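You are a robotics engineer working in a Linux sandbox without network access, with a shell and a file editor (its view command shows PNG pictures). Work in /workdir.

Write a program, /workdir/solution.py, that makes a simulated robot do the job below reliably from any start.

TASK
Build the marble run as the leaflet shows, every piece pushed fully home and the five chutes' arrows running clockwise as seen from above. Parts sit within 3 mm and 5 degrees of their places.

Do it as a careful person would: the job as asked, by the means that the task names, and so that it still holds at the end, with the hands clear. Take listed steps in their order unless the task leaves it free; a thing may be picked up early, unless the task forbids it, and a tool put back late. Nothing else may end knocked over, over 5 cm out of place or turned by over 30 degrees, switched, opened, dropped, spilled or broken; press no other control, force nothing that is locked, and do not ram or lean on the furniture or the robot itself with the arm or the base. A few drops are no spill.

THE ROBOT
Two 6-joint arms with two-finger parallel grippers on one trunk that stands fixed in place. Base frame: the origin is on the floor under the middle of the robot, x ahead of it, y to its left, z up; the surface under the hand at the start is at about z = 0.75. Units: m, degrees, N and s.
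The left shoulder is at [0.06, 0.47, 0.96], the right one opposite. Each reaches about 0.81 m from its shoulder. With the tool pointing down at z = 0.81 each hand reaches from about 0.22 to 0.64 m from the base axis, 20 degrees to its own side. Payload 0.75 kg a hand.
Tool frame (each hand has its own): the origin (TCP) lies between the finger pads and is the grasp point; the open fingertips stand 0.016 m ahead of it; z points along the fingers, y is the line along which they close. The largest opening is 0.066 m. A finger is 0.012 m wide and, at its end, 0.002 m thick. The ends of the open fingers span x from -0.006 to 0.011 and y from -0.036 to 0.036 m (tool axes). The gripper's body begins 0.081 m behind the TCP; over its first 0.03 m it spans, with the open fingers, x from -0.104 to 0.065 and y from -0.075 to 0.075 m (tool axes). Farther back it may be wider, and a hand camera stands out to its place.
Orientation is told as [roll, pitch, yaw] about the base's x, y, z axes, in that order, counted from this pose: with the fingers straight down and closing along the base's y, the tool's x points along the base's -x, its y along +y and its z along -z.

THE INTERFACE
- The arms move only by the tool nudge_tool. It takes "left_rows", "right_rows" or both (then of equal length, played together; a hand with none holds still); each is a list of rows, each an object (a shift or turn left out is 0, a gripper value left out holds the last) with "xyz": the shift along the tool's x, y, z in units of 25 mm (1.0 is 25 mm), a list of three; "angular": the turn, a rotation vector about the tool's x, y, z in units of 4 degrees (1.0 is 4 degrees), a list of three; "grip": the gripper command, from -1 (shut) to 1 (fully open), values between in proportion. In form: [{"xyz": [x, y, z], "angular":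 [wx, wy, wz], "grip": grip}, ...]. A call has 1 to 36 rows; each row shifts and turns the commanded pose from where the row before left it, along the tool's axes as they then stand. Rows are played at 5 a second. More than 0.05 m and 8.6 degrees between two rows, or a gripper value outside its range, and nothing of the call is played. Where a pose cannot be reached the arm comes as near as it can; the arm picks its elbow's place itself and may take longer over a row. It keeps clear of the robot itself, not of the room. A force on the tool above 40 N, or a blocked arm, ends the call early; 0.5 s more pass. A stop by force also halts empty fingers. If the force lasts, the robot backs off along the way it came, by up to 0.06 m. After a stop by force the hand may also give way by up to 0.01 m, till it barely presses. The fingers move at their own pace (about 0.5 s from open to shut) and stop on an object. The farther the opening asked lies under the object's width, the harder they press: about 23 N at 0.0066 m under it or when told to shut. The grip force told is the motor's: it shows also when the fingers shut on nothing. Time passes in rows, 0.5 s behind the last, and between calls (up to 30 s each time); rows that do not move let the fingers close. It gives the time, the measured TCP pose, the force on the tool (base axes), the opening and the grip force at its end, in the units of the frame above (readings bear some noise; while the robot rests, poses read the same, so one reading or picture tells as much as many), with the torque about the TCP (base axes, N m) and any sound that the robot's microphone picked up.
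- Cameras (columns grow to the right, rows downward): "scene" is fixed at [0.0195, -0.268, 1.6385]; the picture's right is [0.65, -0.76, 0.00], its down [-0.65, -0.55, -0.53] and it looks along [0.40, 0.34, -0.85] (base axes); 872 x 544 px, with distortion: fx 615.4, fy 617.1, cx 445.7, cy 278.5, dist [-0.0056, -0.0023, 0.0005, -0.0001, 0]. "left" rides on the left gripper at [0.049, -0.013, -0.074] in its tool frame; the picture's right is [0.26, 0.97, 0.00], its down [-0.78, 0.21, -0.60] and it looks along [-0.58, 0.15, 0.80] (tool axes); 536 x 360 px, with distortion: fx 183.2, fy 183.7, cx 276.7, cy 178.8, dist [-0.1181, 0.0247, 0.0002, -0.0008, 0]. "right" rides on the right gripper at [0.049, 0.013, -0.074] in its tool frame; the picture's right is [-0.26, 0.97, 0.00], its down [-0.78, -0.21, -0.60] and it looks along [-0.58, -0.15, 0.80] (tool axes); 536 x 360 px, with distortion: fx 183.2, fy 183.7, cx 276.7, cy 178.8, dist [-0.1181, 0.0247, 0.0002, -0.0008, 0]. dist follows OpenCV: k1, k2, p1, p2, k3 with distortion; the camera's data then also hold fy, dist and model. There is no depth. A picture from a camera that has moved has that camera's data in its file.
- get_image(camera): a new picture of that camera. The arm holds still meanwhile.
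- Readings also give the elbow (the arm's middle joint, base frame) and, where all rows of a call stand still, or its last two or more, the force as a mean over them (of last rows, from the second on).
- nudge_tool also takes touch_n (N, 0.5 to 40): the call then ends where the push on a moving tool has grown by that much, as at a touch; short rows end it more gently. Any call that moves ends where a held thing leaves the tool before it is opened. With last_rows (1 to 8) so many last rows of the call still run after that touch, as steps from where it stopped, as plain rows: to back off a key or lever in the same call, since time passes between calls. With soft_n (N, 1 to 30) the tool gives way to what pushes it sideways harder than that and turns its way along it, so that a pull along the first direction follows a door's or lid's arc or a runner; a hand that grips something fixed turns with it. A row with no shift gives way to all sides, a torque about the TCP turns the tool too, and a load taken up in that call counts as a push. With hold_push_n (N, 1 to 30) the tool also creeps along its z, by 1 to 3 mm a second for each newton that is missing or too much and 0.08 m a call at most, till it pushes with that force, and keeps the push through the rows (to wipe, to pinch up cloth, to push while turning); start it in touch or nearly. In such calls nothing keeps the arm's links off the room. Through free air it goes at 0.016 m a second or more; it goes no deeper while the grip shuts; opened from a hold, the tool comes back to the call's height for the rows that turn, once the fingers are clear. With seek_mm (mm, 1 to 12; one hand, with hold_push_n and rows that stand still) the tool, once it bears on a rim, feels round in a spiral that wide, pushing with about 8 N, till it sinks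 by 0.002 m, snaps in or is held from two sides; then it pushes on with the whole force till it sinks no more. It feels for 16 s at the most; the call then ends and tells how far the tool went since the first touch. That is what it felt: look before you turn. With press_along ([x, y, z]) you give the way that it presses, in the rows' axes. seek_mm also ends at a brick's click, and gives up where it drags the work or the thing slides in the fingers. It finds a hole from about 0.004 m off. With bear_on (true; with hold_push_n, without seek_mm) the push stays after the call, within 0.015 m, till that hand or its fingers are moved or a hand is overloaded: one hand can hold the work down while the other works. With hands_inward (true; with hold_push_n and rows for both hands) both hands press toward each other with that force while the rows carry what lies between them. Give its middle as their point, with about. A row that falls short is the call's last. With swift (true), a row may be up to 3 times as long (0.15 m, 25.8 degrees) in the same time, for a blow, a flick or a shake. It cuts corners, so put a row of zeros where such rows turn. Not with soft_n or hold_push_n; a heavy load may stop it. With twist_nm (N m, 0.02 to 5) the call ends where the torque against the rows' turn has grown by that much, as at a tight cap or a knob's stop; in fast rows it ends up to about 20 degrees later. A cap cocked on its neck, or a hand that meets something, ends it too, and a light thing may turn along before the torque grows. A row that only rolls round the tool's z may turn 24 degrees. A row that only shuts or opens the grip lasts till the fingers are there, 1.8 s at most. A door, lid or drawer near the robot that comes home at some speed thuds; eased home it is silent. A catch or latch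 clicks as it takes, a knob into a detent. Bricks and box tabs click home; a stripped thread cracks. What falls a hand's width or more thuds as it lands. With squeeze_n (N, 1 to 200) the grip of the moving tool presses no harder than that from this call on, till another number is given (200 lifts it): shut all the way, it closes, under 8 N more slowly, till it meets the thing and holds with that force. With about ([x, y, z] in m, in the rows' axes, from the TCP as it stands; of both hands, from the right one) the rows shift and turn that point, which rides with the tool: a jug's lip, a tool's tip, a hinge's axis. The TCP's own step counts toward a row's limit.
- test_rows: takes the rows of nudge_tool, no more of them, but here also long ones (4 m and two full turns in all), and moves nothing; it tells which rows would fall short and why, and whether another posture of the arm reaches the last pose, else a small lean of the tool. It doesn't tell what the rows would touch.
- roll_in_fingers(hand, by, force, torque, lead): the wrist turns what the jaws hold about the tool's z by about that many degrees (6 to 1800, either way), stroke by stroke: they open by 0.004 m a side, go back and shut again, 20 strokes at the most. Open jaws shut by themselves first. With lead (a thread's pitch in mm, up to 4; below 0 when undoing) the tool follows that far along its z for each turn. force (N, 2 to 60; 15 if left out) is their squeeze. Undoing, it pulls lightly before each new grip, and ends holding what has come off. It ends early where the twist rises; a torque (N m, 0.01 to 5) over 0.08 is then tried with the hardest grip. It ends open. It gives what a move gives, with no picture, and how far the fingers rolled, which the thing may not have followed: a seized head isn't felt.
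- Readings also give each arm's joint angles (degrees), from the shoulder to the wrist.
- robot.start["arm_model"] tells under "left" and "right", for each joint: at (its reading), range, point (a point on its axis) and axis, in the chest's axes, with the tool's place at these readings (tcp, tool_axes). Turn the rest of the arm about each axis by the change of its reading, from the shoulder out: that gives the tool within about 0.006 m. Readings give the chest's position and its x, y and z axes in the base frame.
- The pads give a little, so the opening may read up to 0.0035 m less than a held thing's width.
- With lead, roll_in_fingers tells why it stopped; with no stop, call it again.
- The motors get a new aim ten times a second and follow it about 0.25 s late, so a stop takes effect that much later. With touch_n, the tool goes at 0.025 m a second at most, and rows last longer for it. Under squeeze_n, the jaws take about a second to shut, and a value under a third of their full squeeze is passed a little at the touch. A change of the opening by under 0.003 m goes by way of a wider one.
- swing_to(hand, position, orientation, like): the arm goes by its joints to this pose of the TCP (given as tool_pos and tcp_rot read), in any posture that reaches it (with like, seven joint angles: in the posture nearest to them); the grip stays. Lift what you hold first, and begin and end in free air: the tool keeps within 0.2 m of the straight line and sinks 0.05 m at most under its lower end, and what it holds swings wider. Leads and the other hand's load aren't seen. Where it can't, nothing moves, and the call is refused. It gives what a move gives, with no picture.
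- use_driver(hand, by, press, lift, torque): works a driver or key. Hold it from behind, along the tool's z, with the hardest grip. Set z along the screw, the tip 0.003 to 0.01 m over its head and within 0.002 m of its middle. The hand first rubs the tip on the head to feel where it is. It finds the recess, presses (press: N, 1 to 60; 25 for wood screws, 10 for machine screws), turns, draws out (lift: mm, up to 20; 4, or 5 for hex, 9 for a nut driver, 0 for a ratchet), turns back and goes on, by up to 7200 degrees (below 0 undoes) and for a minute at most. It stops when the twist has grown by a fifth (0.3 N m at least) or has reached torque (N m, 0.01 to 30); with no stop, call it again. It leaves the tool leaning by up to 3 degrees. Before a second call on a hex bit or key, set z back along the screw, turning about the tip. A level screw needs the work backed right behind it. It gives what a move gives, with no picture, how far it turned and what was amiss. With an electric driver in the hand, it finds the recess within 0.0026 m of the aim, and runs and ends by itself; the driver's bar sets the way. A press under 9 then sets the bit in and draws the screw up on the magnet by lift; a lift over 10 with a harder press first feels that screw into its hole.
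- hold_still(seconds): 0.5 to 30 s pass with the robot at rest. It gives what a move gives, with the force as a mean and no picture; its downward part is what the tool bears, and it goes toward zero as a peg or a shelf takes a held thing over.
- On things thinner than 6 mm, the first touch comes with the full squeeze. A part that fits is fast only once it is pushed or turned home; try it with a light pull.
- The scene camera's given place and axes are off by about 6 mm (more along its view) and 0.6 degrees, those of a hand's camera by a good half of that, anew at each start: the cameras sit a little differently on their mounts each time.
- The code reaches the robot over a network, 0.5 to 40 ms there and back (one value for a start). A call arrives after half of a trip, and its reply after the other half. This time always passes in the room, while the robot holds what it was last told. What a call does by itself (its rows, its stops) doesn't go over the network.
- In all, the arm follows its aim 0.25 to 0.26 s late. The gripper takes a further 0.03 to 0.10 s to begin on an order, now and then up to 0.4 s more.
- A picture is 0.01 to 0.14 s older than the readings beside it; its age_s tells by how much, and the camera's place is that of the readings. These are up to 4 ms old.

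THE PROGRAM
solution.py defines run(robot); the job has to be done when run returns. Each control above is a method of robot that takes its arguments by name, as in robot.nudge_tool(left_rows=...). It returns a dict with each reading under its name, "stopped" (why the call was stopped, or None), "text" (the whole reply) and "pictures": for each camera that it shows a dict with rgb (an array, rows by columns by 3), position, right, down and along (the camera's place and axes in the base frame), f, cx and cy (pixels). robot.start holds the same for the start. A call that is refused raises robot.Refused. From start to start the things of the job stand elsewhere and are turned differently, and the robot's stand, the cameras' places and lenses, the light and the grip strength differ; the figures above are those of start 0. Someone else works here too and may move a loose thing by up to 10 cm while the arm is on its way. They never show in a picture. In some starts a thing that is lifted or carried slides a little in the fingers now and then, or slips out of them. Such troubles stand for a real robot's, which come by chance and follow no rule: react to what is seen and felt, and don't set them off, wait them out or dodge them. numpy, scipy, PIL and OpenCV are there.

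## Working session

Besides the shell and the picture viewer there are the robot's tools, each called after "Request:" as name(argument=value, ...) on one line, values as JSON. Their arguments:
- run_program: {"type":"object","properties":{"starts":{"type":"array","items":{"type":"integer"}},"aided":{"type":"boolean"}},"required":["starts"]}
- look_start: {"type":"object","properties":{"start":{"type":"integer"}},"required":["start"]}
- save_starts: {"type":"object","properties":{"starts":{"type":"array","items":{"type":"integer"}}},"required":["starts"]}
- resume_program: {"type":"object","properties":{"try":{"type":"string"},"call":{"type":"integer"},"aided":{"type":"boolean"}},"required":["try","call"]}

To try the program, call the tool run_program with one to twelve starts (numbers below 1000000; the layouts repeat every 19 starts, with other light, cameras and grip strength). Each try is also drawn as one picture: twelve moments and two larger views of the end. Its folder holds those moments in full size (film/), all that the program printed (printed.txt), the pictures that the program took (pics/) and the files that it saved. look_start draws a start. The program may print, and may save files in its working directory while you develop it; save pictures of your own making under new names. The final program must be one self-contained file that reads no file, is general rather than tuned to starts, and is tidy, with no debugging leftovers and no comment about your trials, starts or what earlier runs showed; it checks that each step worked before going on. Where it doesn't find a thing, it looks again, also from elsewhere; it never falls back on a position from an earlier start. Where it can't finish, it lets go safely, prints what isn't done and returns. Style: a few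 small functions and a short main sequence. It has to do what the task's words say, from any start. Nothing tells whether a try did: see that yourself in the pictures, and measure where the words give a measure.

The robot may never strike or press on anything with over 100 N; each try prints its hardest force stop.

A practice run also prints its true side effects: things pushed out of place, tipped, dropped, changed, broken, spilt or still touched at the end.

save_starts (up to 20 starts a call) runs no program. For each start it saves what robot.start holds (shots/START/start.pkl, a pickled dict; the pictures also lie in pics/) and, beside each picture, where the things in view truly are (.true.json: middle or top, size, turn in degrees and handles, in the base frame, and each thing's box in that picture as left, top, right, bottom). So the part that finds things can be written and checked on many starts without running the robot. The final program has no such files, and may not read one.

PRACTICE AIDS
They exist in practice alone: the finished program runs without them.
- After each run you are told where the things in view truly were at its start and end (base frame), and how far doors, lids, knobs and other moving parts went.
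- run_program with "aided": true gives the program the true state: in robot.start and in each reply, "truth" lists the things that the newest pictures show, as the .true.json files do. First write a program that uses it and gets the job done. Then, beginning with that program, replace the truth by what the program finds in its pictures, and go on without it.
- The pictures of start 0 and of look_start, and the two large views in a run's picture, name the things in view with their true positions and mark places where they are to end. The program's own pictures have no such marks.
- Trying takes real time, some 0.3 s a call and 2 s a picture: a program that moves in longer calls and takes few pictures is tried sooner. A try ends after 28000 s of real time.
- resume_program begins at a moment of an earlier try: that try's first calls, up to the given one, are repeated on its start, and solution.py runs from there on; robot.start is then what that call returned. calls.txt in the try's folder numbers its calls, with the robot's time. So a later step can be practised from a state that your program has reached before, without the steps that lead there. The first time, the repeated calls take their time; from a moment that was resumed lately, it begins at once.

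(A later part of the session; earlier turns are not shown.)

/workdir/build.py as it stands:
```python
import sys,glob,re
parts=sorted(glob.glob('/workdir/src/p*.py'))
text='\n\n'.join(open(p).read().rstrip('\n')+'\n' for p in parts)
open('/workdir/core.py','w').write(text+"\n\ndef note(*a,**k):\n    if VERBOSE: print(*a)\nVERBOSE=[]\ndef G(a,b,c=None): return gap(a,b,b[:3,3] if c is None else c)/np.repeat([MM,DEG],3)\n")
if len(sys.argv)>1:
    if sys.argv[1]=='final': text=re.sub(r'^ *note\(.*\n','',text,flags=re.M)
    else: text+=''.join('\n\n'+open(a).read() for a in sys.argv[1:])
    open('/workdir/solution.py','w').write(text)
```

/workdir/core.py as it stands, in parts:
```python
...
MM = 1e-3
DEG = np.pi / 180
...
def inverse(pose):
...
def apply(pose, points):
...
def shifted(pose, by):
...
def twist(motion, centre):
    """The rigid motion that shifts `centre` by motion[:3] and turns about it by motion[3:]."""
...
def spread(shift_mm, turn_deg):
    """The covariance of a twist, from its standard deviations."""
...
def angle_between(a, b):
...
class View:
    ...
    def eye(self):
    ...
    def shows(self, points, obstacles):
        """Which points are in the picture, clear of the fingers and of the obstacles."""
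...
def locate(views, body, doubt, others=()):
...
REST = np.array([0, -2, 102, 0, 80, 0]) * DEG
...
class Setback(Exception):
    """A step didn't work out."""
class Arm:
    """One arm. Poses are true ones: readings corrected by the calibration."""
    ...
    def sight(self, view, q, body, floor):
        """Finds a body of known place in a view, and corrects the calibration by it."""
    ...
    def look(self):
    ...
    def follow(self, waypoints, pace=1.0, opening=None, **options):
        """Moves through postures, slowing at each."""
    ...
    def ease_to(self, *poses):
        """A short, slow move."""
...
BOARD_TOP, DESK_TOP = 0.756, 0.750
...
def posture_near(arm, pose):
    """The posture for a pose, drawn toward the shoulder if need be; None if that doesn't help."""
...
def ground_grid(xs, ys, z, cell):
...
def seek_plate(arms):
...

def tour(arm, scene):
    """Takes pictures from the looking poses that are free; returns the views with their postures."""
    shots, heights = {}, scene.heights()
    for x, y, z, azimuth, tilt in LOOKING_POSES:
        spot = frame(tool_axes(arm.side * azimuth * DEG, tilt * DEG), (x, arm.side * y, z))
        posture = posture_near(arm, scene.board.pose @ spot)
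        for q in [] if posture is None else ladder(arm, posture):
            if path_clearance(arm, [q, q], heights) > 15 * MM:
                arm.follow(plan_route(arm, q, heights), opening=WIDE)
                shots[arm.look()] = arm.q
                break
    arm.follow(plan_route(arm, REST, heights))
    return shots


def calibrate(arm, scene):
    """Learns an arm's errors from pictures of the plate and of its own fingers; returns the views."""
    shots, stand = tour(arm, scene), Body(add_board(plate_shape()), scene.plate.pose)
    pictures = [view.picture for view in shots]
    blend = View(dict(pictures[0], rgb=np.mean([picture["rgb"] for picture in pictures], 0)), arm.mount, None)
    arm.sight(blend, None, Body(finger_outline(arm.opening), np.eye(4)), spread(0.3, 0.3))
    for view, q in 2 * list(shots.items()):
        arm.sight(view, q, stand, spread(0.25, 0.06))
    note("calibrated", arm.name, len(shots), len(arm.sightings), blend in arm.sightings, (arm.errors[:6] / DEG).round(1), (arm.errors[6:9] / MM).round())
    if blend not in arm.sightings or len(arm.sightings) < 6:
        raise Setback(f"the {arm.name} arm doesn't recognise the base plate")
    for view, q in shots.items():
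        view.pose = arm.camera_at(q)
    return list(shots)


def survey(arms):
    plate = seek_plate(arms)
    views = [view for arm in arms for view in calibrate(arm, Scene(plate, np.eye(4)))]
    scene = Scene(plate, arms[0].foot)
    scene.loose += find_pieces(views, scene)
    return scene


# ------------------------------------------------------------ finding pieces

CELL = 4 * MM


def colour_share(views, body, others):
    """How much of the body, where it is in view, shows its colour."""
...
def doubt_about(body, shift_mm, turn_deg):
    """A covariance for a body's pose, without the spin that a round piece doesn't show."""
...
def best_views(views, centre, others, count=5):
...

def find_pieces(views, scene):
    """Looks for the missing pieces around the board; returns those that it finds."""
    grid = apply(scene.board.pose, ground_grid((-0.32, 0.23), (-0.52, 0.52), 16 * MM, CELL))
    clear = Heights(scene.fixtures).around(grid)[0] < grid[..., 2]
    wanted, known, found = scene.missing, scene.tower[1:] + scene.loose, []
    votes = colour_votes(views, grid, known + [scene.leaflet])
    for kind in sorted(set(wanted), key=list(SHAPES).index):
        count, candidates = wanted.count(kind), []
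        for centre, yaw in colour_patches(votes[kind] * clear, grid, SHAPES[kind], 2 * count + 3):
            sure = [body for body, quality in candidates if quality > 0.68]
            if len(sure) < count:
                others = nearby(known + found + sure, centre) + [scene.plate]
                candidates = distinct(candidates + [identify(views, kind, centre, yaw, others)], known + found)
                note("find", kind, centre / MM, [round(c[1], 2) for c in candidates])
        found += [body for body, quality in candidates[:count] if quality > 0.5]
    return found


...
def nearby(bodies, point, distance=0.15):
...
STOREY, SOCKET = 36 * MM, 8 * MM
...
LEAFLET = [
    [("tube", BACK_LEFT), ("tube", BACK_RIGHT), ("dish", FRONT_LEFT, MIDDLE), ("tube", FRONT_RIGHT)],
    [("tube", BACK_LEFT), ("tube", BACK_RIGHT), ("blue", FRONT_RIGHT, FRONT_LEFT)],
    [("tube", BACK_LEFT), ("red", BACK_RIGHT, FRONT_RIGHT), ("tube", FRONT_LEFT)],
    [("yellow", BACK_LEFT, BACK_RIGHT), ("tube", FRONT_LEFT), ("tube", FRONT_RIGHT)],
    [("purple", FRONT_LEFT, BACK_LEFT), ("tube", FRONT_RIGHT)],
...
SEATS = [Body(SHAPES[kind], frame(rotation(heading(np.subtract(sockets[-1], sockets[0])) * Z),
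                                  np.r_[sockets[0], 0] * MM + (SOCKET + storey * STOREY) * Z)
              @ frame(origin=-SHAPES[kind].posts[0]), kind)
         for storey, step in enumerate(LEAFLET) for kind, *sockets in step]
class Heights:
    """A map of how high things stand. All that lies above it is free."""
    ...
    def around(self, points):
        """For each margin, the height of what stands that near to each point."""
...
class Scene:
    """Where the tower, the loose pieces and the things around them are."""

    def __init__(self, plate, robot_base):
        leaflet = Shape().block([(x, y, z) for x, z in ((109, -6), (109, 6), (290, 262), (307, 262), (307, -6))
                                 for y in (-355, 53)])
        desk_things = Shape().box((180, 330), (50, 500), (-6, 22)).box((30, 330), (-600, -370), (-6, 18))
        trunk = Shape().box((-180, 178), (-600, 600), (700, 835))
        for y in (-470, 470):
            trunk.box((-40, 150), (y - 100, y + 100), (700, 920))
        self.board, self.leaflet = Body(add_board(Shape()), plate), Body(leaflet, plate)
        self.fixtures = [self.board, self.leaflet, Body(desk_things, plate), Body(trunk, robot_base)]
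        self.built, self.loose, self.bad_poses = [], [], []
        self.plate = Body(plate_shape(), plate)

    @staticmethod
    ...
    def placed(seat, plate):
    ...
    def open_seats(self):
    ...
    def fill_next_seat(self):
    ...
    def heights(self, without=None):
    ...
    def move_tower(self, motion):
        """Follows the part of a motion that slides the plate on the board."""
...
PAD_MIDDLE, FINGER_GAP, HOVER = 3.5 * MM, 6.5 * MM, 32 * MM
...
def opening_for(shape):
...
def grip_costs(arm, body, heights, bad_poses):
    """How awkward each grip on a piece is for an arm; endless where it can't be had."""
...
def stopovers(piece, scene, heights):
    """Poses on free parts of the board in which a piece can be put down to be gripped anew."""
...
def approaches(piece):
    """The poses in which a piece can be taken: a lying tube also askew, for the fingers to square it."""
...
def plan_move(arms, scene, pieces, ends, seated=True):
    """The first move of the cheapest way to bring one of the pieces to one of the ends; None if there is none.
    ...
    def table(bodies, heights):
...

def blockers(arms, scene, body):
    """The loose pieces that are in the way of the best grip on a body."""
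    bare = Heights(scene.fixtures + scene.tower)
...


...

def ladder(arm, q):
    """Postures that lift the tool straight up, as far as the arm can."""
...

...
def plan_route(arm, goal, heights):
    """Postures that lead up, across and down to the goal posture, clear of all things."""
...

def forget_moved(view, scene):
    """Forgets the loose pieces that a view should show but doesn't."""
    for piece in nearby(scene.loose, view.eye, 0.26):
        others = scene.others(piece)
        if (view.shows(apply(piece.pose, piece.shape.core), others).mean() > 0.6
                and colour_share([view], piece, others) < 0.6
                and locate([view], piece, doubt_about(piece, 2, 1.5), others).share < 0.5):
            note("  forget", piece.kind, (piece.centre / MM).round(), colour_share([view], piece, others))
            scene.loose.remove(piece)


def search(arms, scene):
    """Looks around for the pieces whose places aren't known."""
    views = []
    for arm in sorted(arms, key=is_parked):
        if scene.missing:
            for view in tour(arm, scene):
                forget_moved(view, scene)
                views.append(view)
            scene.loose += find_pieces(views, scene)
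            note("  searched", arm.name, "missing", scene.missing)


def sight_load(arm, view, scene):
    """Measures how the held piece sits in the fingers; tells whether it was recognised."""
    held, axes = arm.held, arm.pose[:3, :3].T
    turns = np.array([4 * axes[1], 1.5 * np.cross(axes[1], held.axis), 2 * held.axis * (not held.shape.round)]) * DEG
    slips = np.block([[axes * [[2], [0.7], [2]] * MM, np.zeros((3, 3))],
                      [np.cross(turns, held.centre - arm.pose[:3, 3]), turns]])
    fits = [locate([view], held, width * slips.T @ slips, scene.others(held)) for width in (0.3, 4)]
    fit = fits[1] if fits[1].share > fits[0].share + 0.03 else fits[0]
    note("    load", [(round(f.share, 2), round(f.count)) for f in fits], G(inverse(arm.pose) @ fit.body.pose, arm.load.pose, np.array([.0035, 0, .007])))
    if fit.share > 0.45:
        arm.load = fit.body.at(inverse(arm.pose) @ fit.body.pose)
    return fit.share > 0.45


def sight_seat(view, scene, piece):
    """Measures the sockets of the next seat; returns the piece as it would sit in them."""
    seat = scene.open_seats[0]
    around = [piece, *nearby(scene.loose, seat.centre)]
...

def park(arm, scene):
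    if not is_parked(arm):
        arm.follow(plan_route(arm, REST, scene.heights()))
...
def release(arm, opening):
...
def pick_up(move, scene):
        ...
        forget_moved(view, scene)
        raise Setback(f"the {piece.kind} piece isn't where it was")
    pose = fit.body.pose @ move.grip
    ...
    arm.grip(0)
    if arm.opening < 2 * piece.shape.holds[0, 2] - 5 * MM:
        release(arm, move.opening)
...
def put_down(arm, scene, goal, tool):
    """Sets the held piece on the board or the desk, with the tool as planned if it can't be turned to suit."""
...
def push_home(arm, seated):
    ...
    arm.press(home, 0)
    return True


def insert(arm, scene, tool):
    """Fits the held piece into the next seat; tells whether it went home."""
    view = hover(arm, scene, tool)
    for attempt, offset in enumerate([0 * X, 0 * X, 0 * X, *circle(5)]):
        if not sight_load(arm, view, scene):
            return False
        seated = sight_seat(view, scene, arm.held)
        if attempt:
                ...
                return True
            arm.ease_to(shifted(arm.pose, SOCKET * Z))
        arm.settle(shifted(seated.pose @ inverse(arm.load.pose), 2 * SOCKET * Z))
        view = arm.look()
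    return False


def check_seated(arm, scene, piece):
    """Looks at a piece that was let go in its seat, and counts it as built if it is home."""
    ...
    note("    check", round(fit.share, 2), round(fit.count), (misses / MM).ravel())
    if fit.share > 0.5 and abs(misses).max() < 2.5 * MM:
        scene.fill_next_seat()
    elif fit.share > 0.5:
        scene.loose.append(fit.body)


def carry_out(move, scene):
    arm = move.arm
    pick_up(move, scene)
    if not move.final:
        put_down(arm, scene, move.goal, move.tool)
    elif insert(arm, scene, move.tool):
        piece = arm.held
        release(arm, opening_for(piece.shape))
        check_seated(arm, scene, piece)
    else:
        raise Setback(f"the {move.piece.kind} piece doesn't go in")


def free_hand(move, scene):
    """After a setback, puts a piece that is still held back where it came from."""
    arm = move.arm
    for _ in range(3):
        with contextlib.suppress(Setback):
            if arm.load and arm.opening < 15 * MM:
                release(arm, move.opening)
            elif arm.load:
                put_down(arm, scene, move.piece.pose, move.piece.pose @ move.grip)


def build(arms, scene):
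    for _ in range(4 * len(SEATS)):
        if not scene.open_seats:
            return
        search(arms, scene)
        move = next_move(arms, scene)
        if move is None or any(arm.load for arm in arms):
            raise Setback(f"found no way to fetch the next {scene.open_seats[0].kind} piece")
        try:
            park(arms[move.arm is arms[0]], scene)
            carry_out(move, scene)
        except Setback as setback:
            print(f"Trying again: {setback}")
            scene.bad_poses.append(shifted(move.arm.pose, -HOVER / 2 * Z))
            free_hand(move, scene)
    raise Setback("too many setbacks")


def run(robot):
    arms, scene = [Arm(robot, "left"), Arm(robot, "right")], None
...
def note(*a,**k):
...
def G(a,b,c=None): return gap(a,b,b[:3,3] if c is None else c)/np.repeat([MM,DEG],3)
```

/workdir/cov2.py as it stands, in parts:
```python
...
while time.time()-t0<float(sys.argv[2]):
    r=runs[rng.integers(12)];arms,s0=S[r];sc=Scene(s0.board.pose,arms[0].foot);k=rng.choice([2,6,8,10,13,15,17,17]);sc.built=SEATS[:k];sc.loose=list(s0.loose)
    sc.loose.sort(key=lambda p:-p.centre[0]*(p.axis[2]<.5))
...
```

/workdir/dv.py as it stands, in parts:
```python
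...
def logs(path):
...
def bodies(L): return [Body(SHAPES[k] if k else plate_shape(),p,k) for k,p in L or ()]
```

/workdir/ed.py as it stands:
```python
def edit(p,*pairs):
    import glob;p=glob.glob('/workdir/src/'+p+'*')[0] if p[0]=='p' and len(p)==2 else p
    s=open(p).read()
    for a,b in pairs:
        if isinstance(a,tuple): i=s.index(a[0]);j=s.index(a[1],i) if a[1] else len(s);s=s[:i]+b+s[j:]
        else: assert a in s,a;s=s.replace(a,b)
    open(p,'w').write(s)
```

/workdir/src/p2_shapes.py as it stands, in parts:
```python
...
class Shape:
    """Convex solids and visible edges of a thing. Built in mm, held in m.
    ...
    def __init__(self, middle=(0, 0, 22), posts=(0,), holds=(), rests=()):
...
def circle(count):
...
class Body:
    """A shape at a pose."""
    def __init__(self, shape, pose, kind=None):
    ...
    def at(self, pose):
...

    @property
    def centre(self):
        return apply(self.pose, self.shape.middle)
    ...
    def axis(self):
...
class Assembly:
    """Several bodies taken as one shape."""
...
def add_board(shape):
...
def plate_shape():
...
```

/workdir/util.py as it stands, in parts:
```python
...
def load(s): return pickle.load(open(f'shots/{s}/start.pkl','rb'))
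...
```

```bash
cd /workdir && python - <<'E'
from ed import edit
edit('p8',
(('def blockers(','def ladder('),'''def best_grip(arms, body, heights):
    """The cost of the best grip on a body, with its arm, its approach and its index."""
    tables = [(grip_costs(arm, taken, heights, []), arm, taken) for arm in arms for taken in approaches(body)]
    costs, arm, taken = min(tables, key=lambda table: table[0].min())
    return costs.min(), arm, taken, costs.argmin()


def blockers(arms, scene, body):
    """The loose pieces that stand in the way of a good grip on a body."""
    cost, arm, taken, index = best_grip(arms, body, Heights(scene.fixtures + scene.tower))
    if best_grip(arms, body, scene.heights(without=body))[0] <= cost + 2:
        return []
    return [piece for piece in nearby(scene.loose, body.centre, 0.3)
            if piece is not body and grip_costs(arm, taken, Heights([piece]), []).flat[index] > cost + 1]


def plan_clearing(arms, scene, piece, body):
    """A move that takes a piece well away from a body and from the tower; None if there is none."""
    spots = [spot for spot in stopovers(piece, scene, scene.heights())
             if not nearby([body], spot.centre, 0.25) and not nearby([scene.plate], spot.centre, 0.16)]
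    return plan_move(arms, scene, [piece], spots, seated=False)


def possible_moves(arms, scene):
    """Moves toward the next seat, or None where one can't be made.

    Pieces that the growing tower would hem in come first.
    """
    seat, unbuilt = scene.open_seats[0], Heights(scene.open_seats)
    finished = Heights(scene.fixtures + scene.tower + scene.open_seats)
    pieces = [piece for piece in scene.loose if piece.kind == seat.kind]
    plights = {piece: np.inf if unbuilt.around(piece.skin)[0].max() > BOARD_TOP else best_grip(arms, piece, finished)[0]
               for piece in scene.loose}
    for piece in sorted(plights, key=plights.get, reverse=True):
        if plights[piece] > (4 if piece in pieces else 20):
            yield from (plan_clearing(arms, scene, other, piece) for other in blockers(arms, scene, piece))
            yield plan_move(arms, scene, [piece], [seat]) if piece in pieces else plan_clearing(arms, scene, piece, seat)
    if pieces:
        yield plan_move(arms, scene, pieces, [seat])
        for body in pieces + [seat]:
            yield from (plan_clearing(arms, scene, other, body) for other in blockers(arms, scene, body))


def next_move(arms, scene):
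    for move in filter(None, possible_moves(arms, scene)):
        return move
    raise Setback(f"there is no {scene.open_seats[0].kind} piece within sight and reach")


'''))
edit('p7',
('''    def __init__(self, plate, robot_base):''','''    def __init__(self, plate):'''),
('''        self.board, self.leaflet = Body(add_board(Shape()), plate), Body(leaflet, plate)
        self.fixtures = [self.board, self.leaflet, Body(desk_things, plate), Body(trunk, robot_base)]
        self.built, self.loose, self.bad_poses = [], [], []
        self.plate = Body(plate_shape(), plate)
''','''        self.plate, self.board, self.leaflet = (Body(shape, plate) for shape in (plate_shape(), add_board(Shape()), leaflet))
        self.desk_things, self.trunk = Body(desk_things, plate), Body(trunk, np.eye(4))
        self.built, self.loose, self.bad_poses = [], [], []

    @property
    def fixtures(self):
        return [self.board, self.leaflet, self.desk_things, self.trunk]
'''),
('''    @property
    def missing(self):''','''    def forget(self, piece):
        self.loose = [other for other in self.loose if other is not piece]
        self.built = [seat for seat in self.built if self.placed(seat, self.plate) is not piece]

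    @property
    def missing(self):'''))
edit('p6',
(('def find_pieces(','    clear = '),'''def find_pieces(views, scene, storey=None):
    """Looks for the missing pieces around the board, or at a storey of the tower; returns those that it finds."""
    if storey is None:
        grid = apply(scene.board.pose, ground_grid((-0.32, 0.23), (-0.52, 0.52), 16 * MM, CELL))
    else:
        grid = apply(scene.plate.pose, ground_grid((-0.14, 0.14), (-0.14, 0.14), (storey + 0.9) * STOREY, CELL))
'''))
edit('p5',
('''def tour(arm, scene):
    """Takes pictures from the looking poses that are free; returns the views with their postures."""''',
'''def tour(arm, scene, shift=(0, 0, 0)):
    """Takes pictures from the looking poses that are free; returns the views with their postures."""'''),
('posture_near(arm, scene.board.pose @ spot)','posture_near(arm, shifted(scene.board.pose @ spot, shift))'),
('''def calibrate(arm, scene):
    """Learns an arm's errors from pictures of the plate and of its own fingers; returns the views."""
    shots, stand = tour(arm, scene), Body(add_board(plate_shape()), scene.plate.pose)
''','''def calibrate(arm, scene, landmark):
    """Learns an arm's errors from pictures of a landmark and of its own fingers; returns the views."""
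    shots, arm.sightings = tour(arm, scene), {}
'''),
('arm.sight(view, q, stand,','arm.sight(view, q, landmark,'),
(('def survey(',None),'''def survey(arms):
    """Calibrates the arms by the plate on its board, or else by the plate alone, and finds the pieces."""
    scene = Scene(seek_plate(arms))
    try:
        tours = [calibrate(arm, scene, Body(add_board(plate_shape()), scene.plate.pose)) for arm in arms]
    except Setback:
        for arm in arms:
            park(arm, scene)
        scene.plate = scene.plate.at(seek_plate(arms))
        tours = [calibrate(arm, scene, scene.plate) for arm in arms]
    scene.trunk = scene.trunk.at(arms[0].foot)
    scene.loose += find_pieces(sum(tours, []), scene)
    return scene
'''),
('''    arm.follow(plan_route(arm, REST, heights))
    return shots''','''    park(arm, scene)
    return shots'''))
edit('p9',
(('def forget_moved(','def sight_load('),'''def forget_moved(view, scene):
    """Forgets the pieces that a view should show but doesn't."""
    for piece in nearby(scene.loose + scene.tower[1:], view.eye, 0.26):
        others = scene.others(piece)
        if (view.shows(apply(piece.pose, piece.shape.core), others).mean() > 0.6
                and colour_share([view], piece, others) < 0.6
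                and locate([view], piece, doubt_about(piece, 2, 1.5), others).share < (0.5 if piece in scene.loose else 0.3)):
            note("  forget", piece.kind, (piece.centre / MM).round(), colour_share([view], piece, others))
            scene.forget(piece)


def find_tower(views, scene):
    """Finds the tower again, in case its plate has been moved."""
    tower, close_views = Assembly(scene.tower, scene.plate.centre), best_views(views, scene.plate.centre, [], 4)
    guesses = [scene.plate.pose, *(pose for pose in map(find_plate, views) if pose is not None)][:3]
    fits = [locate(close_views, Body(tower, guess @ inverse(scene.plate.pose)), spread([5, 5, 0.5], [0.2, 0.2, 4]), scene.loose)
            for guess in guesses]
    best = max(fits, key=lambda fit: fit.share)
    note("  tower", [round(fit.share, 2) for fit in fits], G(best.body.pose, np.eye(4), scene.plate.centre))
    if best.share < 0.4:
        raise Setback("the tower isn't in sight")
    scene.move_tower(best.body.pose)


def search(arms, scene, shift):
    """Looks around for things that have moved, and for the pieces whose places aren't known."""
    views = []
    for arm in sorted(arms, key=is_parked):
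        fresh = list(tour(arm, scene, shift))
        views += fresh
        find_tower(views, scene)
        for view in fresh:
            forget_moved(view, scene)
        scene.loose += find_pieces(views, scene)
        note("  searched", arm.name, "missing", scene.missing)
        if not scene.missing:
            return
    for storey in range(len(LEAFLET)):
        scene.loose += find_pieces(views, scene, storey)


'''),
('''    if arm.opening < 2 * piece.shape.holds[0, 2] - 5 * MM:''','''    if arm.opening < 1.4 * piece.shape.holds[0, 2]:'''),
('''    if fit.share > 0.5 and abs(misses).max() < 2.5 * MM:
        scene.fill_next_seat()
    elif fit.share > 0.5:
        scene.loose.append(fit.body)
''','''    if fit.share < 0.45 or abs(misses).max() > 2.5 * MM:
        scene.loose.append(fit.body)
        raise Setback(f"the {piece.kind} piece isn't seen to be home")
    scene.fill_next_seat()
'''),
(('def carry_out(','def run('),'''def carry_out(move, scene):
    arm = move.arm
    try:
        pick_up(move, scene)
        if move.final:
            insert(arm, scene, move.tool)
            piece = arm.held
            release(arm, opening_for(piece.shape))
            check_seated(arm, scene, piece)
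        else:
            put_down(arm, scene, move.goal, move.tool)
    except Setback:
        scene.bad_poses.append(shifted(arm.pose, -HOVER / 2 * Z))
        free_hand(move, scene)
        raise


def free_hand(move, scene):
    """After a setback, puts a piece that is still held back where it came from."""
    arm = move.arm
    for _ in range(3):
        with contextlib.suppress(Setback):
            if arm.load and arm.opening < 15 * MM:
                release(arm, move.opening)
            elif arm.load:
                put_down(arm, scene, move.piece.pose, move.piece.pose @ move.grip)
    if arm.load:
        release(arm, move.opening)


def build(arms, scene):
    """Fills the seats in their order, looking around anew after each setback."""
    tries, in_doubt = Counter(), False
    while scene.open_seats:
        stage = len(scene.built)
        tries[stage] += 1 + in_doubt
        if tries[stage] > 14:
            raise Setback("too many tries without headway")
        try:
            if in_doubt or scene.missing:
                search(arms, scene, 25 * MM * circle(7)[tries.total() % 7])
            move, in_doubt = next_move(arms, scene), False
            for arm in arms:
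                if arm is not move.arm:
                    park(arm, scene)
            carry_out(move, scene)
        except Setback as setback:
            print(f"Trying again: {setback}.")
            in_doubt = True


'''),
('''    """Fits the held piece into the next seat; tells whether it went home."""''','''    """Fits the held piece into the next seat; later attempts feel around the measured place."""'''),
('''        if not sight_load(arm, view, scene):
            return False
''','''        if not sight_load(arm, view, scene):
            raise Setback(f"the {arm.load.kind} piece has shifted in the fingers")
'''),
('''                return True
            arm.ease_to(shifted(arm.pose, SOCKET * Z))''','''                return
            arm.ease_to(shifted(arm.pose, SOCKET * Z))'''),
('''        view = arm.look()
    return False
''','''        view = arm.look()
    raise Setback(f"the {arm.load.kind} piece doesn't go in")
'''))
E
python build.py; cat > fg.py <<'E'
from dv import *
import glob,sys
for r in sorted(glob.glob('runs/'+sys.argv[1])):
    S=[];n=0
    for d in logs(r+'/log.pkl')[::2]:
        if not d['tower'] or len(d['tower'])<2 or d['held']: continue
        v=view(d);T=bodies(d['tower']);Lo=bodies(d['loose'])
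        for p in nearby(T[1:],v.eye,.26):
            o=[b for b in nearby(T+Lo,p.centre,.2) if b is not p]
            if v.shows(apply(p.pose,p.shape.core),o).mean()>.6:
                n+=1;c=colour_share([v],p,o)
                if c<.6: S.append((round(locate([v],p,doubt_about(p,2,1.5),o).share,2),round(float(c),2),p.kind,d['n']))
    print(r,n,len(S),sorted(S)[:3],flush=True)
E
sed -i 's/\[::2\]//' fg.py; (OMP_NUM_THREADS=1 python fg.py '017_start[1-5]' > a1.txt 2>&1 & OMP_NUM_THREADS=1 python fg.py '017_start[6-9]' > a2.txt 2>&1; OMP_NUM_THREADS=1 python fg.py '017_start1?' >a3.txt 2>&1; wait);  cat a1.txt a2.txt a3.txt; grep -E "forget|searched" runs/017*/notes.txt
```

```text
runs/017_start1 17 4 [(0.47, 0.48, 'red', 337), (0.51, 0.27, 'dish', 200), (0.82, 0.44, 'dish', 171)]
runs/017_start2 12 2 [(0.35, 0.13, 'red', 320), (0.53, 0.34, 'dish', 202)]
runs/017_start3 27 1 [(0.54, 0.28, 'dish', 186)]
runs/017_start4 13 2 [(0.28, 0.05, 'red', 335), (0.53, 0.21, 'dish', 200)]
runs/017_start5 13 3 [(0.28, 0.1, 'red', 314), (0.42, 0.18, 'dish', 186), (0.73, 0.5, 'purple', 368)]
runs/017_start6 15 3 [(0.41, 0.31, 'red', 338), (0.53, 0.26, 'dish', 218), (0.73, 0.42, 'dish', 189)]
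runs/017_start7 17 3 [(0.36, 0.15, 'red', 327), (0.43, 0.22, 'blue', 235), (0.49, 0.29, 'dish', 195)]
runs/017_start8 18 1 [(0.56, 0.3, 'dish', 243)]
runs/017_start9 18 3 [(0.29, 0.07, 'orange', 523), (0.41, 0.16, 'dish', 223), (0.84, 0.56, 'purple', 505)]
runs/017_start10 20 5 [(0.38, 0.16, 'purple', 394), (0.43, 0.09, 'blue', 262), (0.58, 0.34, 'dish', 207)]
runs/017_start11 16 1 [(0.55, 0.31, 'dish', 193)]
runs/017_start14 16 3 [(0.25, 0.13, 'red', 382), (0.55, 0.26, 'dish', 247), (0.84, 0.35, 'blue', 345)]
runs/017_start10/notes.txt:129   searched left missing []
runs/017_start11/notes.txt:242   searched right missing []
runs/017_start14/notes.txt:136   searched right missing []
runs/017_start3/notes.txt:306   searched right missing []
runs/017_start6/notes.txt:89   searched right missing []
runs/017_start8/notes.txt:186   searched right missing []
runs/017_start9/notes.txt:164   searched left missing []
```

```bash
cd /workdir && python - <<'E'
from ed import edit
edit('p9',
(('def forget_moved(','def find_tower('),'''def forget_moved(views, scene):
    """Forgets the pieces that the views should show but don't."""
    for piece in scene.loose + scene.tower[:0:-1]:
        others = scene.others(piece)
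        close_views = [view for view in best_views(views, piece.centre, others, 4) if nearby([piece], view.eye, 0.33)]
        if len(close_views) > 1 and colour_share(close_views, piece, others) < 0.6:
            fit = locate(close_views, piece, doubt_about(piece, 2, 1.5), others)
            if fit.count > 80 and fit.share < 0.4:
                note("  forget", piece.kind, (piece.centre / MM).round(), fit.share)
                scene.forget(piece)


'''),
('''        fresh = list(tour(arm, scene, shift))
        views += fresh
        find_tower(views, scene)
        for view in fresh:
            forget_moved(view, scene)
''','''        views += tour(arm, scene, shift)
        find_tower(views, scene)
        forget_moved(views, scene)
'''),
('''        forget_moved(view, scene)
        raise Setback(f"the {piece.kind} piece isn't where''','''        raise Setback(f"the {piece.kind} piece isn't where'''))
E
python build.py; cat > fg.py <<'E'
from pl3 import *
core.note=lambda *a:print('   ',*a) if a[0].strip() not in('find','identify') else 0
for r,n in [('017_start10',129),('017_start11',242),('017_start14',136),('017_start3',306),('017_start6',89),('017_start8',186),('017_start9',164)]:
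    L=[d for d in logs(r) if n-21<d['n']<=n];V=[view(d) for d in L];d=L[0]
    sc=Scene(d['board']);sc.plate=sc.plate.at(d['tower'][0][1]);sc.built=SEATS[:len(d['tower'])-1];sc.loose=bodies(d['loose']);p0=sc.plate
    print(r,len(V),len(sc.built));S=[]
    for p in sc.loose+sc.tower[1:]:
        o=sc.others(p);c=[v for v in best_views(V,p.centre,o,4) if nearby([p],v.eye,.33)]
        if len(c)>1: f=locate(c,p,doubt_about(p,2,1.5),o);S.append((round(f.share,2),round(float(colour_share(c,p,o)),2),round(f.count),p.kind))
    print('   ',len(S),sorted(S)[:3],sorted(S,key=lambda s:s[1])[:2])
    for dx,dy,a in ((0,0,0),(8,-6,5),(50,60,20)):
        t=time.process_time();sc.plate=p0.at(twist(np.r_[dx*MM,dy*MM,0,0,0,a*DEG],p0.centre)@p0.pose)
        try: find_tower(V,sc)
        except Setback as e: print(e)
        print('      ->',G(sc.plate.pose,p0.pose),round(time.process_time()-t,1))
    sc.plate=p0;k=len(sc.built);sc.built=SEATS[:k+2];forget_moved(V,sc);print('    left',len(sc.built)-k)
    sc.loose+=find_pieces(V,sc);sc.built=SEATS[:k-1];t=time.process_time()
    for st in (None,*range(7)):
        f=find_pieces(V,sc,st);sc.loose+=f
        if f: print('    found',st,[(b.kind,(b.centre-sc.open_seats[0].centre)/MM,b.axis[2].round(2)) for b in f],round(time.process_time()-t,1))
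E
OMP_NUM_THREADS=1 python fg.py
```

```text
017_start10 10 3
    9 [(0.76, 0.83, 85, 'tube'), (0.76, 0.84, 402, 'funnel'), (0.82, 0.8, 524, 'dish')] [(0.89, 0.75, 725, 'orange'), (0.89, 0.78, 227, 'tube')]
      tower [0.85, 0.85] [-0.28 -0.18 -0.06 -0.06  0.01  0.14]
      -> [-0.28 -0.2   0.    0.    0.    0.14] 0.7
      tower [0.85, 0.85] [-8.28  5.82 -0.06 -0.07  0.   -4.85]
      -> [-0.28 -0.2   0.    0.    0.    0.15] 0.6
      tower [0.15, 0.89] [-50.4  -60.15  -0.02   0.03  -0.05 -19.9 ]
      -> [-0.38 -0.14  0.    0.    0.    0.1 ] 0.6
      forget tube [565. 170. 822.] 0.29257008934002077
      forget tube [467.  68. 786.] 0.2398493519895235
    left 0
    found None [('dish', array([-0.17, -0.17,  0.  ]), 1.0)] 0.5
017_start11 10 8
    13 [(0.61, 0.05, 70, 'tube'), (0.68, 0.58, 122, 'dish'), (0.69, 0.4, 170, 'tube')] [(0.97, 0.0, 78, 'tube'), (0.61, 0.05, 70, 'tube')]
      tower [0.8] [ 1.5   0.08  0.11 -0.02  0.06  0.47]
      -> [1.48 0.07 0.   0.   0.   0.47] 0.4
      tower [0.81] [-6.29  5.94 -0.06 -0.07  0.01 -4.6 ]
      -> [ 1.71 -0.08  0.    0.    0.    0.4 ] 0.4
      tower [0.18] [-5.68  7.08  0.09 -0.04 -0.07 -5.91]
the tower isn't in sight
      -> [50. 60.  0.  0.  0. 20.] 0.4
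      forget tube [404.  61. 858.] 0.36899249872887974
      forget red [456. -38. 858.] 0.2476028362397158
    left 0
017_start14 10 3
    11 [(0.76, 0.09, 84, 'tube'), (0.77, 0.79, 470, 'dish'), (0.79, 0.81, 157, 'spire')] [(0.76, 0.09, 84, 'tube'), (0.98, 0.32, 125, 'tube')]
      tower [0.81, 0.81] [-0.27  0.35  0.31 -0.1  -0.14  0.08]
      -> [-0.23  0.32  0.    0.    0.    0.08] 0.4
      tower [0.84, 0.84] [-8.12  6.4   0.24 -0.12 -0.16 -4.97]
      -> [-0.07  0.37  0.    0.    0.    0.03] 0.5
      tower [0.2, 0.84] [-49.99 -59.53   0.21  -0.08  -0.18 -20.  ]
      -> [0.05 0.44 0.   0.   0.   0.  ] 0.5
      forget tube [506.  62. 822.] 0.11819703285007163
      forget tube [406. -39. 786.] 0.27356369644489226
    left 0
    found None [('dish', array([-0.04,  0.38, -0.1 ]), 1.0)] 0.5
017_start3 10 12
    12 [(0.58, 0.32, 27, 'tube'), (0.59, 0.59, 134, 'tube'), (0.65, 0.46, 75, 'tube')] [(0.96, 0.18, 90, 'tube'), (0.92, 0.26, 67, 'tube')]
      tower [0.75] [-0.23 -0.01 -0.12  0.05  0.36 -0.13]
      -> [-0.33  0.    0.    0.    0.   -0.13] 0.5
      tower [0.75] [-8.22  5.92 -0.08 -0.02  0.37 -5.16]
      -> [-0.32 -0.08  0.    0.    0.   -0.16] 0.5
      tower [0.15] [-9.27 -7.42 -0.53 -0.03 -0.05 -3.61]
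the tower isn't in sight
      -> [50. 60.  0.  0.  0. 20.] 0.5
      forget purple [524.  28. 930.] 0.20061465703200546
      forget tube [467. -68. 894.] 0.2784817971837425
    left 0
017_start6 10 1
    11 [(0.77, 0.79, 655, 'red'), (0.81, 0.85, 240, 'dish'), (0.88, 0.88, 227, 'tube')] [(0.91, 0.2, 84, 'tube'), (0.97, 0.56, 227, 'tube')]
      tower [0.93, 0.93, 0.93] [-0.21 -0.46 -0.24  0.02 -0.1   0.11]
      -> [-0.18 -0.46  0.    0.    0.    0.11] 0.5
      tower [0.93, 0.93, 0.93] [-8.2   5.54 -0.24  0.02 -0.1  -4.89]
      -> [-0.17 -0.46  0.    0.    0.    0.11] 0.5
      tower [0.2, 0.9, 0.9] [-50.05 -60.67   0.12   0.03  -0.07 -19.95]
      -> [-0.03 -0.66  0.    0.    0.    0.05] 0.5
      forget dish [539.  40. 782.] 0.14267681341042612
      forget tube [614. -26. 786.] 0.14298386513331485
    left 0
017_start8 10 5
    11 [(0.76, 0.45, 89, 'tube'), (0.77, 0.82, 467, 'dish'), (0.78, 0.75, 121, 'spire')] [(0.82, 0.06, 44, 'tube'), (0.76, 0.45, 89, 'tube')]
      tower [0.83] [-0.27 -0.17  0.22 -0.04  0.   -0.17]
      -> [-0.27 -0.19  0.    0.    0.   -0.17] 0.3
      tower [0.85] [-8.22  5.79  0.16 -0.09 -0.02 -5.18]
      -> [-0.21 -0.24  0.    0.    0.   -0.18] 0.3
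      tower [0.16] [-11.27   6.74   0.29   0.01   0.    -6.92]
the tower isn't in sight
      -> [50. 60.  0.  0.  0. 20.] 0.3
      forget blue [465. -14. 822.] 0.21739395442258394
      forget tube [568. -57. 822.] 0.30055040075782447
    left 0
    found 1 [('tube', array([ 0.73,  2.65, -0.06]), 1.0)] 4.5
017_start9 10 4
    10 [(0.76, 0.59, 132, 'tube'), (0.78, 0.72, 524, 'dish'), (0.79, 0.82, 320, 'blue')] [(0.91, 0.43, 174, 'tube'), (0.85, 0.58, 188, 'tube')]
      tower [0.83] [-0.12 -0.24  0.39 -0.02  0.14  0.08]
      -> [-0.15 -0.25  0.    0.    0.    0.08] 0.3
      tower [0.83] [-8.11  5.75  0.38 -0.03  0.14 -4.91]
      -> [-0.15 -0.25  0.    0.    0.    0.09] 0.3
      tower [0.14] [-4.17 -8.62 -0.01  0.02 -0.04 -4.47]
the tower isn't in sight
      -> [50. 60.  0.  0.  0. 20.] 0.3
      forget tube [558. -46. 822.] 0.2598237274405208
      forget tube [561.  54. 822.] 0.29079575961361787
    left 0
    found None [('tube', array([ 0.08, -0.89, -0.01]), 1.0)] 1.3
```

```bash
cd /workdir && python - <<'E'
from ed import edit
edit('p9',
('''def search(arms, scene, shift):''','''def find_in_seat(views, scene):
    """Looks for a missing piece in the next seat; returns it in a list if it is there."""
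    seat = scene.open_seats[0]
    others = scene.others(seat)
    fit = locate(best_views(views, seat.centre, others), seat, doubt_about(seat, 2.5, 3), others)
    return [fit.body] if seat.kind in scene.missing and fit.share > 0.55 and not nearby(scene.loose, seat.centre, 0.02) else []


def search(arms, scene, shift):'''),
('''        forget_moved(views, scene)
''','''        forget_moved(views, scene)
        scene.loose += find_in_seat(views, scene)
'''),
('''        scene.loose.append(fit.body)
        raise Setback(f"the {piece.kind} piece isn't seen''','''        scene.loose += [fit.body] if fit.share > 0.3 else []
        raise Setback(f"the {piece.kind} piece isn't seen'''))
E
python build.py; cat > cb.py <<'E'
from pl3 import *
core.note=lambda *a:print('   ',*a) if a[0].strip() not in('find','identify') else 0
for r in ('017_start10','017_start1','017_start4'):
    A=logs(r);n=int([l for l in open(f'runs/{r}/notes.txt') if 'calibrated right' in l][0].split()[0]);ref=bodies([d for d in A if d['loose']][0]['loose'])
    L=[d for d in A if d['n']<=n and d['board'] is not None];sc=Scene(L[0]['board']);V=[]
    for h in ('left','right'):
        a=Arm(R,h);core.tour=lambda a,s:{view(d):d['q'] for d in L if d['arm']==h}
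        V+=core.calibrate(a,sc,sc.plate)
    F=find_pieces(V,sc);print(r,len(F),np.array([min(np.linalg.norm(b.centre-p.centre) for b in ref)/MM for p in F]).round(1))
E
OMP_NUM_THREADS=1 python cb.py; (OMP_NUM_THREADS=1 python pl3.py '017_start[1-5]' > a1.txt 2>&1 & OMP_NUM_THREADS=1 python pl3.py '017_start[89]' > a2.txt 2>&1;  OMP_NUM_THREADS=1 python pl3.py '017_start1?' >a3.txt 2>&1; wait); cat a1.txt a2.txt a3.txt
```

```text
    calibrated left 10 10 True [0.  0.1 0.3 1.9 0.4 0.9] [ -6. -22.  -1.]
    calibrated right 10 10 True [ 0.   0.  -0.5  2.2 -1.3  1.4] [  2. -21.  -0.]
017_start10 18 [0.2 0.4 0.1 0.3 0.1 0.5 0.4 0.4 0.7 0.3 0.1 0.2 0.1 0.2 0.4 0.3 0.1 0.1]
    calibrated left 10 10 True [-0.   0.3 -0.4  1.7  1.8 -0.8] [  0. -23.   0.]
    calibrated right 10 9 True [ 0.  -0.2  0.2 -1.4  0.   2.3] [ -2. -19.   0.]
017_start1 18 [0.2 0.4 0.1 0.3 0.3 0.1 0.2 0.5 0.2 0.3 0.5 0.2 0.2 0.2 0.2 0.1 0.2 0.3]
    calibrated left 10 10 True [-0.   0.1  0.9  2.  -0.9  1.2] [ -5. -13.   0.]
    calibrated right 10 10 True [ 0.   0.1 -0.   0.2 -1.7 -0.9] [-11. -10.  -1.]
017_start4 18 [0.3 0.7 0.3 0.4 0.2 0.2 0.1 0.7 0.7 0.4 0.3 0.3 0.4 0.4 0.4 0.6 0.2 0.4]
== runs/017_start1
Traceback (most recent call last):
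  File "/workdir/pl3.py", line 32, in <module>
    print('==',r);play(*setup(r),len(sys.argv)>2)
                        ~~~~~^^^
  File "/workdir/pl3.py", line 9, in setup
    sc=Scene(d['board'],arms[0].foot);sc.loose=bodies(d['loose']);sc.built=SEATS[:len(d['tower'])-1]
TypeError: Scene.__init__() takes 2 positional arguments but 3 were given
== runs/017_start8
Traceback (most recent call last):
  File "/workdir/pl3.py", line 32, in <module>
    print('==',r);play(*setup(r),len(sys.argv)>2)
                        ~~~~~^^^
  File "/workdir/pl3.py", line 9, in setup
    sc=Scene(d['board'],arms[0].foot);sc.loose=bodies(d['loose']);sc.built=SEATS[:len(d['tower'])-1]
TypeError: Scene.__init__() takes 2 positional arguments but 3 were given
== runs/017_start10
Traceback (most recent call last):
  File "/workdir/pl3.py", line 32, in <module>
    print('==',r);play(*setup(r),len(sys.argv)>2)
                        ~~~~~^^^
  File "/workdir/pl3.py", line 9, in setup
    sc=Scene(d['board'],arms[0].foot);sc.loose=bodies(d['loose']);sc.built=SEATS[:len(d['tower'])-1]
TypeError: Scene.__init__() takes 2 positional arguments but 3 were given
```

```bash
cd /workdir && sed -i "s/sc=Scene(d\['board'\],arms\[0\].foot);/sc=Scene(d['board']);sc.trunk=sc.trunk.at(arms[0].foot);/" pl3.py && sed -i "s/sc=Scene(s0.board.pose,arms\[0\].foot);/sc=Scene(s0.board.pose);sc.trunk=s0.trunk;/" cov.py cov2.py; (OMP_NUM_THREADS=1 python pl3.py '017_start[1-6]' > a1.txt 2>&1 & OMP_NUM_THREADS=1 python pl3.py '017_start[789]' > a2.txt 2>&1;  OMP_NUM_THREADS=1 python pl3.py '017_start1?' >a3.txt 2>&1; wait); cat a1.txt a2.txt a3.txt; python build.py xdev.py; python -m pyflakes core.py 2>&1 | head
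```

```text
== runs/017_start1
tubL3.2/41 bluL5.5/-28> yelL5.9/47 tubR5.1/-47> purL4.9/0> tubL6.2/-47> funR3.2/47 moves 22 cpu 22
== runs/017_start2
tubL37.2/130s> bluL4.5/20> yelL3.6/35 purL4.5/0> moves 21 cpu 20
== runs/017_start3
yelL3.1/53 moves 18 cpu 10
== runs/017_start4
bluL4.8/10 yelL4.3/0> tubL17.6/141s> tubL3.4/53 funL3.2/53 moves 20 cpu 17
== runs/017_start5
tubR3.8/53 tubR8.3/-105> moves 19 cpu 13
== runs/017_start6
tubR4.4/41 tubL4.0/35 bluL5.2/-20> tubR4.9/-10> yelL3.2/41 moves 20 cpu 14
== runs/017_start7
bluL4.6/10> yelL5.6/0> tubR7.3/-90 moves 20 cpu 19
== runs/017_start8
tubL22.0/-120> yelL6.5/20> moves 21 cpu 19
== runs/017_start9
yelL4.6/41 tubL5.4/47 tubR8.3/-90 moves 18 cpu 15
== runs/017_start10
tubL3.9/41 tubL4.4/47 tubR4.8/28> tubR3.2/41 moves 19 cpu 12
== runs/017_start11
spiR13.6/-136> spiR6.4/75 moves 19 cpu 12
== runs/017_start14
bluL15.7/105> bluL6.3/53> oraL20.8/-90> oraL6.3/-47> funL6.0/75 moves 22 cpu 30
python3.13: No module named pyflakes
```

```bash
cd /workdir && python - <<'E'
from ed import edit
edit('p8',
(('def approaches(','def plan_move('),'''def approaches(piece):
    """The poses in which a piece can be taken, with their costs: a lying tube also askew, for the fingers to square it."""
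    yield piece, 0
    if piece.kind == "tube" and abs(piece.axis[2]) < 0.3:
        for skew in np.array([-20, 20, -35, 35]) * DEG:
            yield piece.at(twist(np.r_[0, 0, 0, skew * Z], piece.centre) @ piece.pose), 12 * abs(skew)


'''),
('''scene.heights(piece)) + 12 * angle_between(piece.axis, taken.axis))
              for piece in pieces for taken in approaches(piece)]''','''scene.heights(without=piece)) + cost)
              for piece in pieces for taken, cost in approaches(piece)]'''),
('''[(grip_costs(arm, taken, heights, []), arm, taken) for arm in arms for taken in approaches(body)]''',
'''[(grip_costs(arm, taken, heights, []) + cost, arm, taken) for arm in arms for taken, cost in approaches(body)]'''))
E
python build.py xdev.py; (OMP_NUM_THREADS=1 python pl3.py '017_start2' v > a1.txt 2>&1 & OMP_NUM_THREADS=1 python pl3.py '017_start[48]' > a2.txt 2>&1; wait); cat a1.txt a2.txt
```

```text
== runs/017_start2
plan blue left cost 0.0 pick 0.0 hold 0 tilt -10 az 210 from [553. 245. 776.] up 1.0 to [373. 252. 778.] up 1.0
plan tube left cost 26.9 pick 11.3 hold 2 tilt 130s az 255 from [644. 105. 766.] up -0.0 to [511. 272. 772.] up 0.0
plan tube left cost 1.5 pick 0.2 hold 0 tilt 35 az 60 from [384. -45. 778.] up 1.0 SEAT
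plan tube right cost 0.7 pick 0.1 hold 0 tilt 28 az 15 from [ 459. -220.  778.] up 1.0 SEAT
plan dish right cost 1.8 pick 0.5 hold 1 tilt 35 az 90 from [304. -18. 771.] up 0.9 SEAT
plan tube right cost 0.3 pick 0.1 hold 0 tilt 20 az 15 from [ 450. -295.  777.] up 1.0 SEAT
plan tube left cost 1.1 pick 0.3 hold 0 tilt 35 az 90 from [ 308. -114.  772.] up 1.0 SEAT
plan tube right cost 0.5 pick 0.1 hold 0 tilt 28 az 180 from [ 560. -264.  777.] up 1.0 SEAT
plan blue left cost 2.5 pick 1.7 hold 5 tilt 20 az 270 from [373. 252. 778.] up 1.0 SEAT
plan tube left cost 1.6 pick 0.6 hold 1 tilt 35 az 30 from [424. 127. 778.] up 1.0 SEAT
plan red right cost 0.3 pick 0.1 hold 4 tilt 20 az 195 from [ 357. -294.  778.] up 1.0 SEAT
plan tube right cost 0.5 pick 0.1 hold 0 tilt 28 az 180 from [ 307. -186.  771.] up 1.0 SEAT
plan yellow left cost 3.6 pick 0.7 hold 1 tilt 35 az 45 from [432. 297. 774.] up 1.0 SEAT
plan tube right cost 0.5 pick 0.1 hold 0 tilt 28 az 240 from [ 578. -203.  778.] up 1.0 SEAT
plan tube right cost 0.7 pick 0.4 hold 0 tilt 20 az 195 from [ 574. -140.  778.] up 1.0 SEAT
plan purple left cost 4.5 pick 0.0 hold 4 tilt 0 az 15 from [497. 157. 778.] up 1.0 to [414. 245. 778.] up 1.0
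plan purple left cost 0.5 pick 0.1 hold 0 tilt 28 az 345 from [414. 245. 778.] up 1.0 SEAT
plan tube left cost 2.3 pick 0.2 hold 0 tilt 53 az 270 from [511. 272. 772.] up 0.0 SEAT
plan orange left cost 1.9 pick 0.1 hold 4 tilt 28 az 180 from [326. 260. 777.] up 1.0 SEAT
plan spire right cost 0.9 pick 0.2 hold 0 tilt 35 az 180 from [ 379. -156.  772.] up 1.0 SEAT
plan funnel right cost 0.2 pick 0.1 hold 0 tilt 28 az 180 from [330.  91. 783.] up 1.0 SEAT
 moves 21 cpu 17
== runs/017_start4
tubL21.0/120> bluL4.8/10 yelL4.6/28> tubL7.4/-90 funL3.2/53 moves 20 cpu 21
== runs/017_start8
tubL20.3/120> bluL4.7/10> yelL5.6/0> moves 21 cpu 22
```

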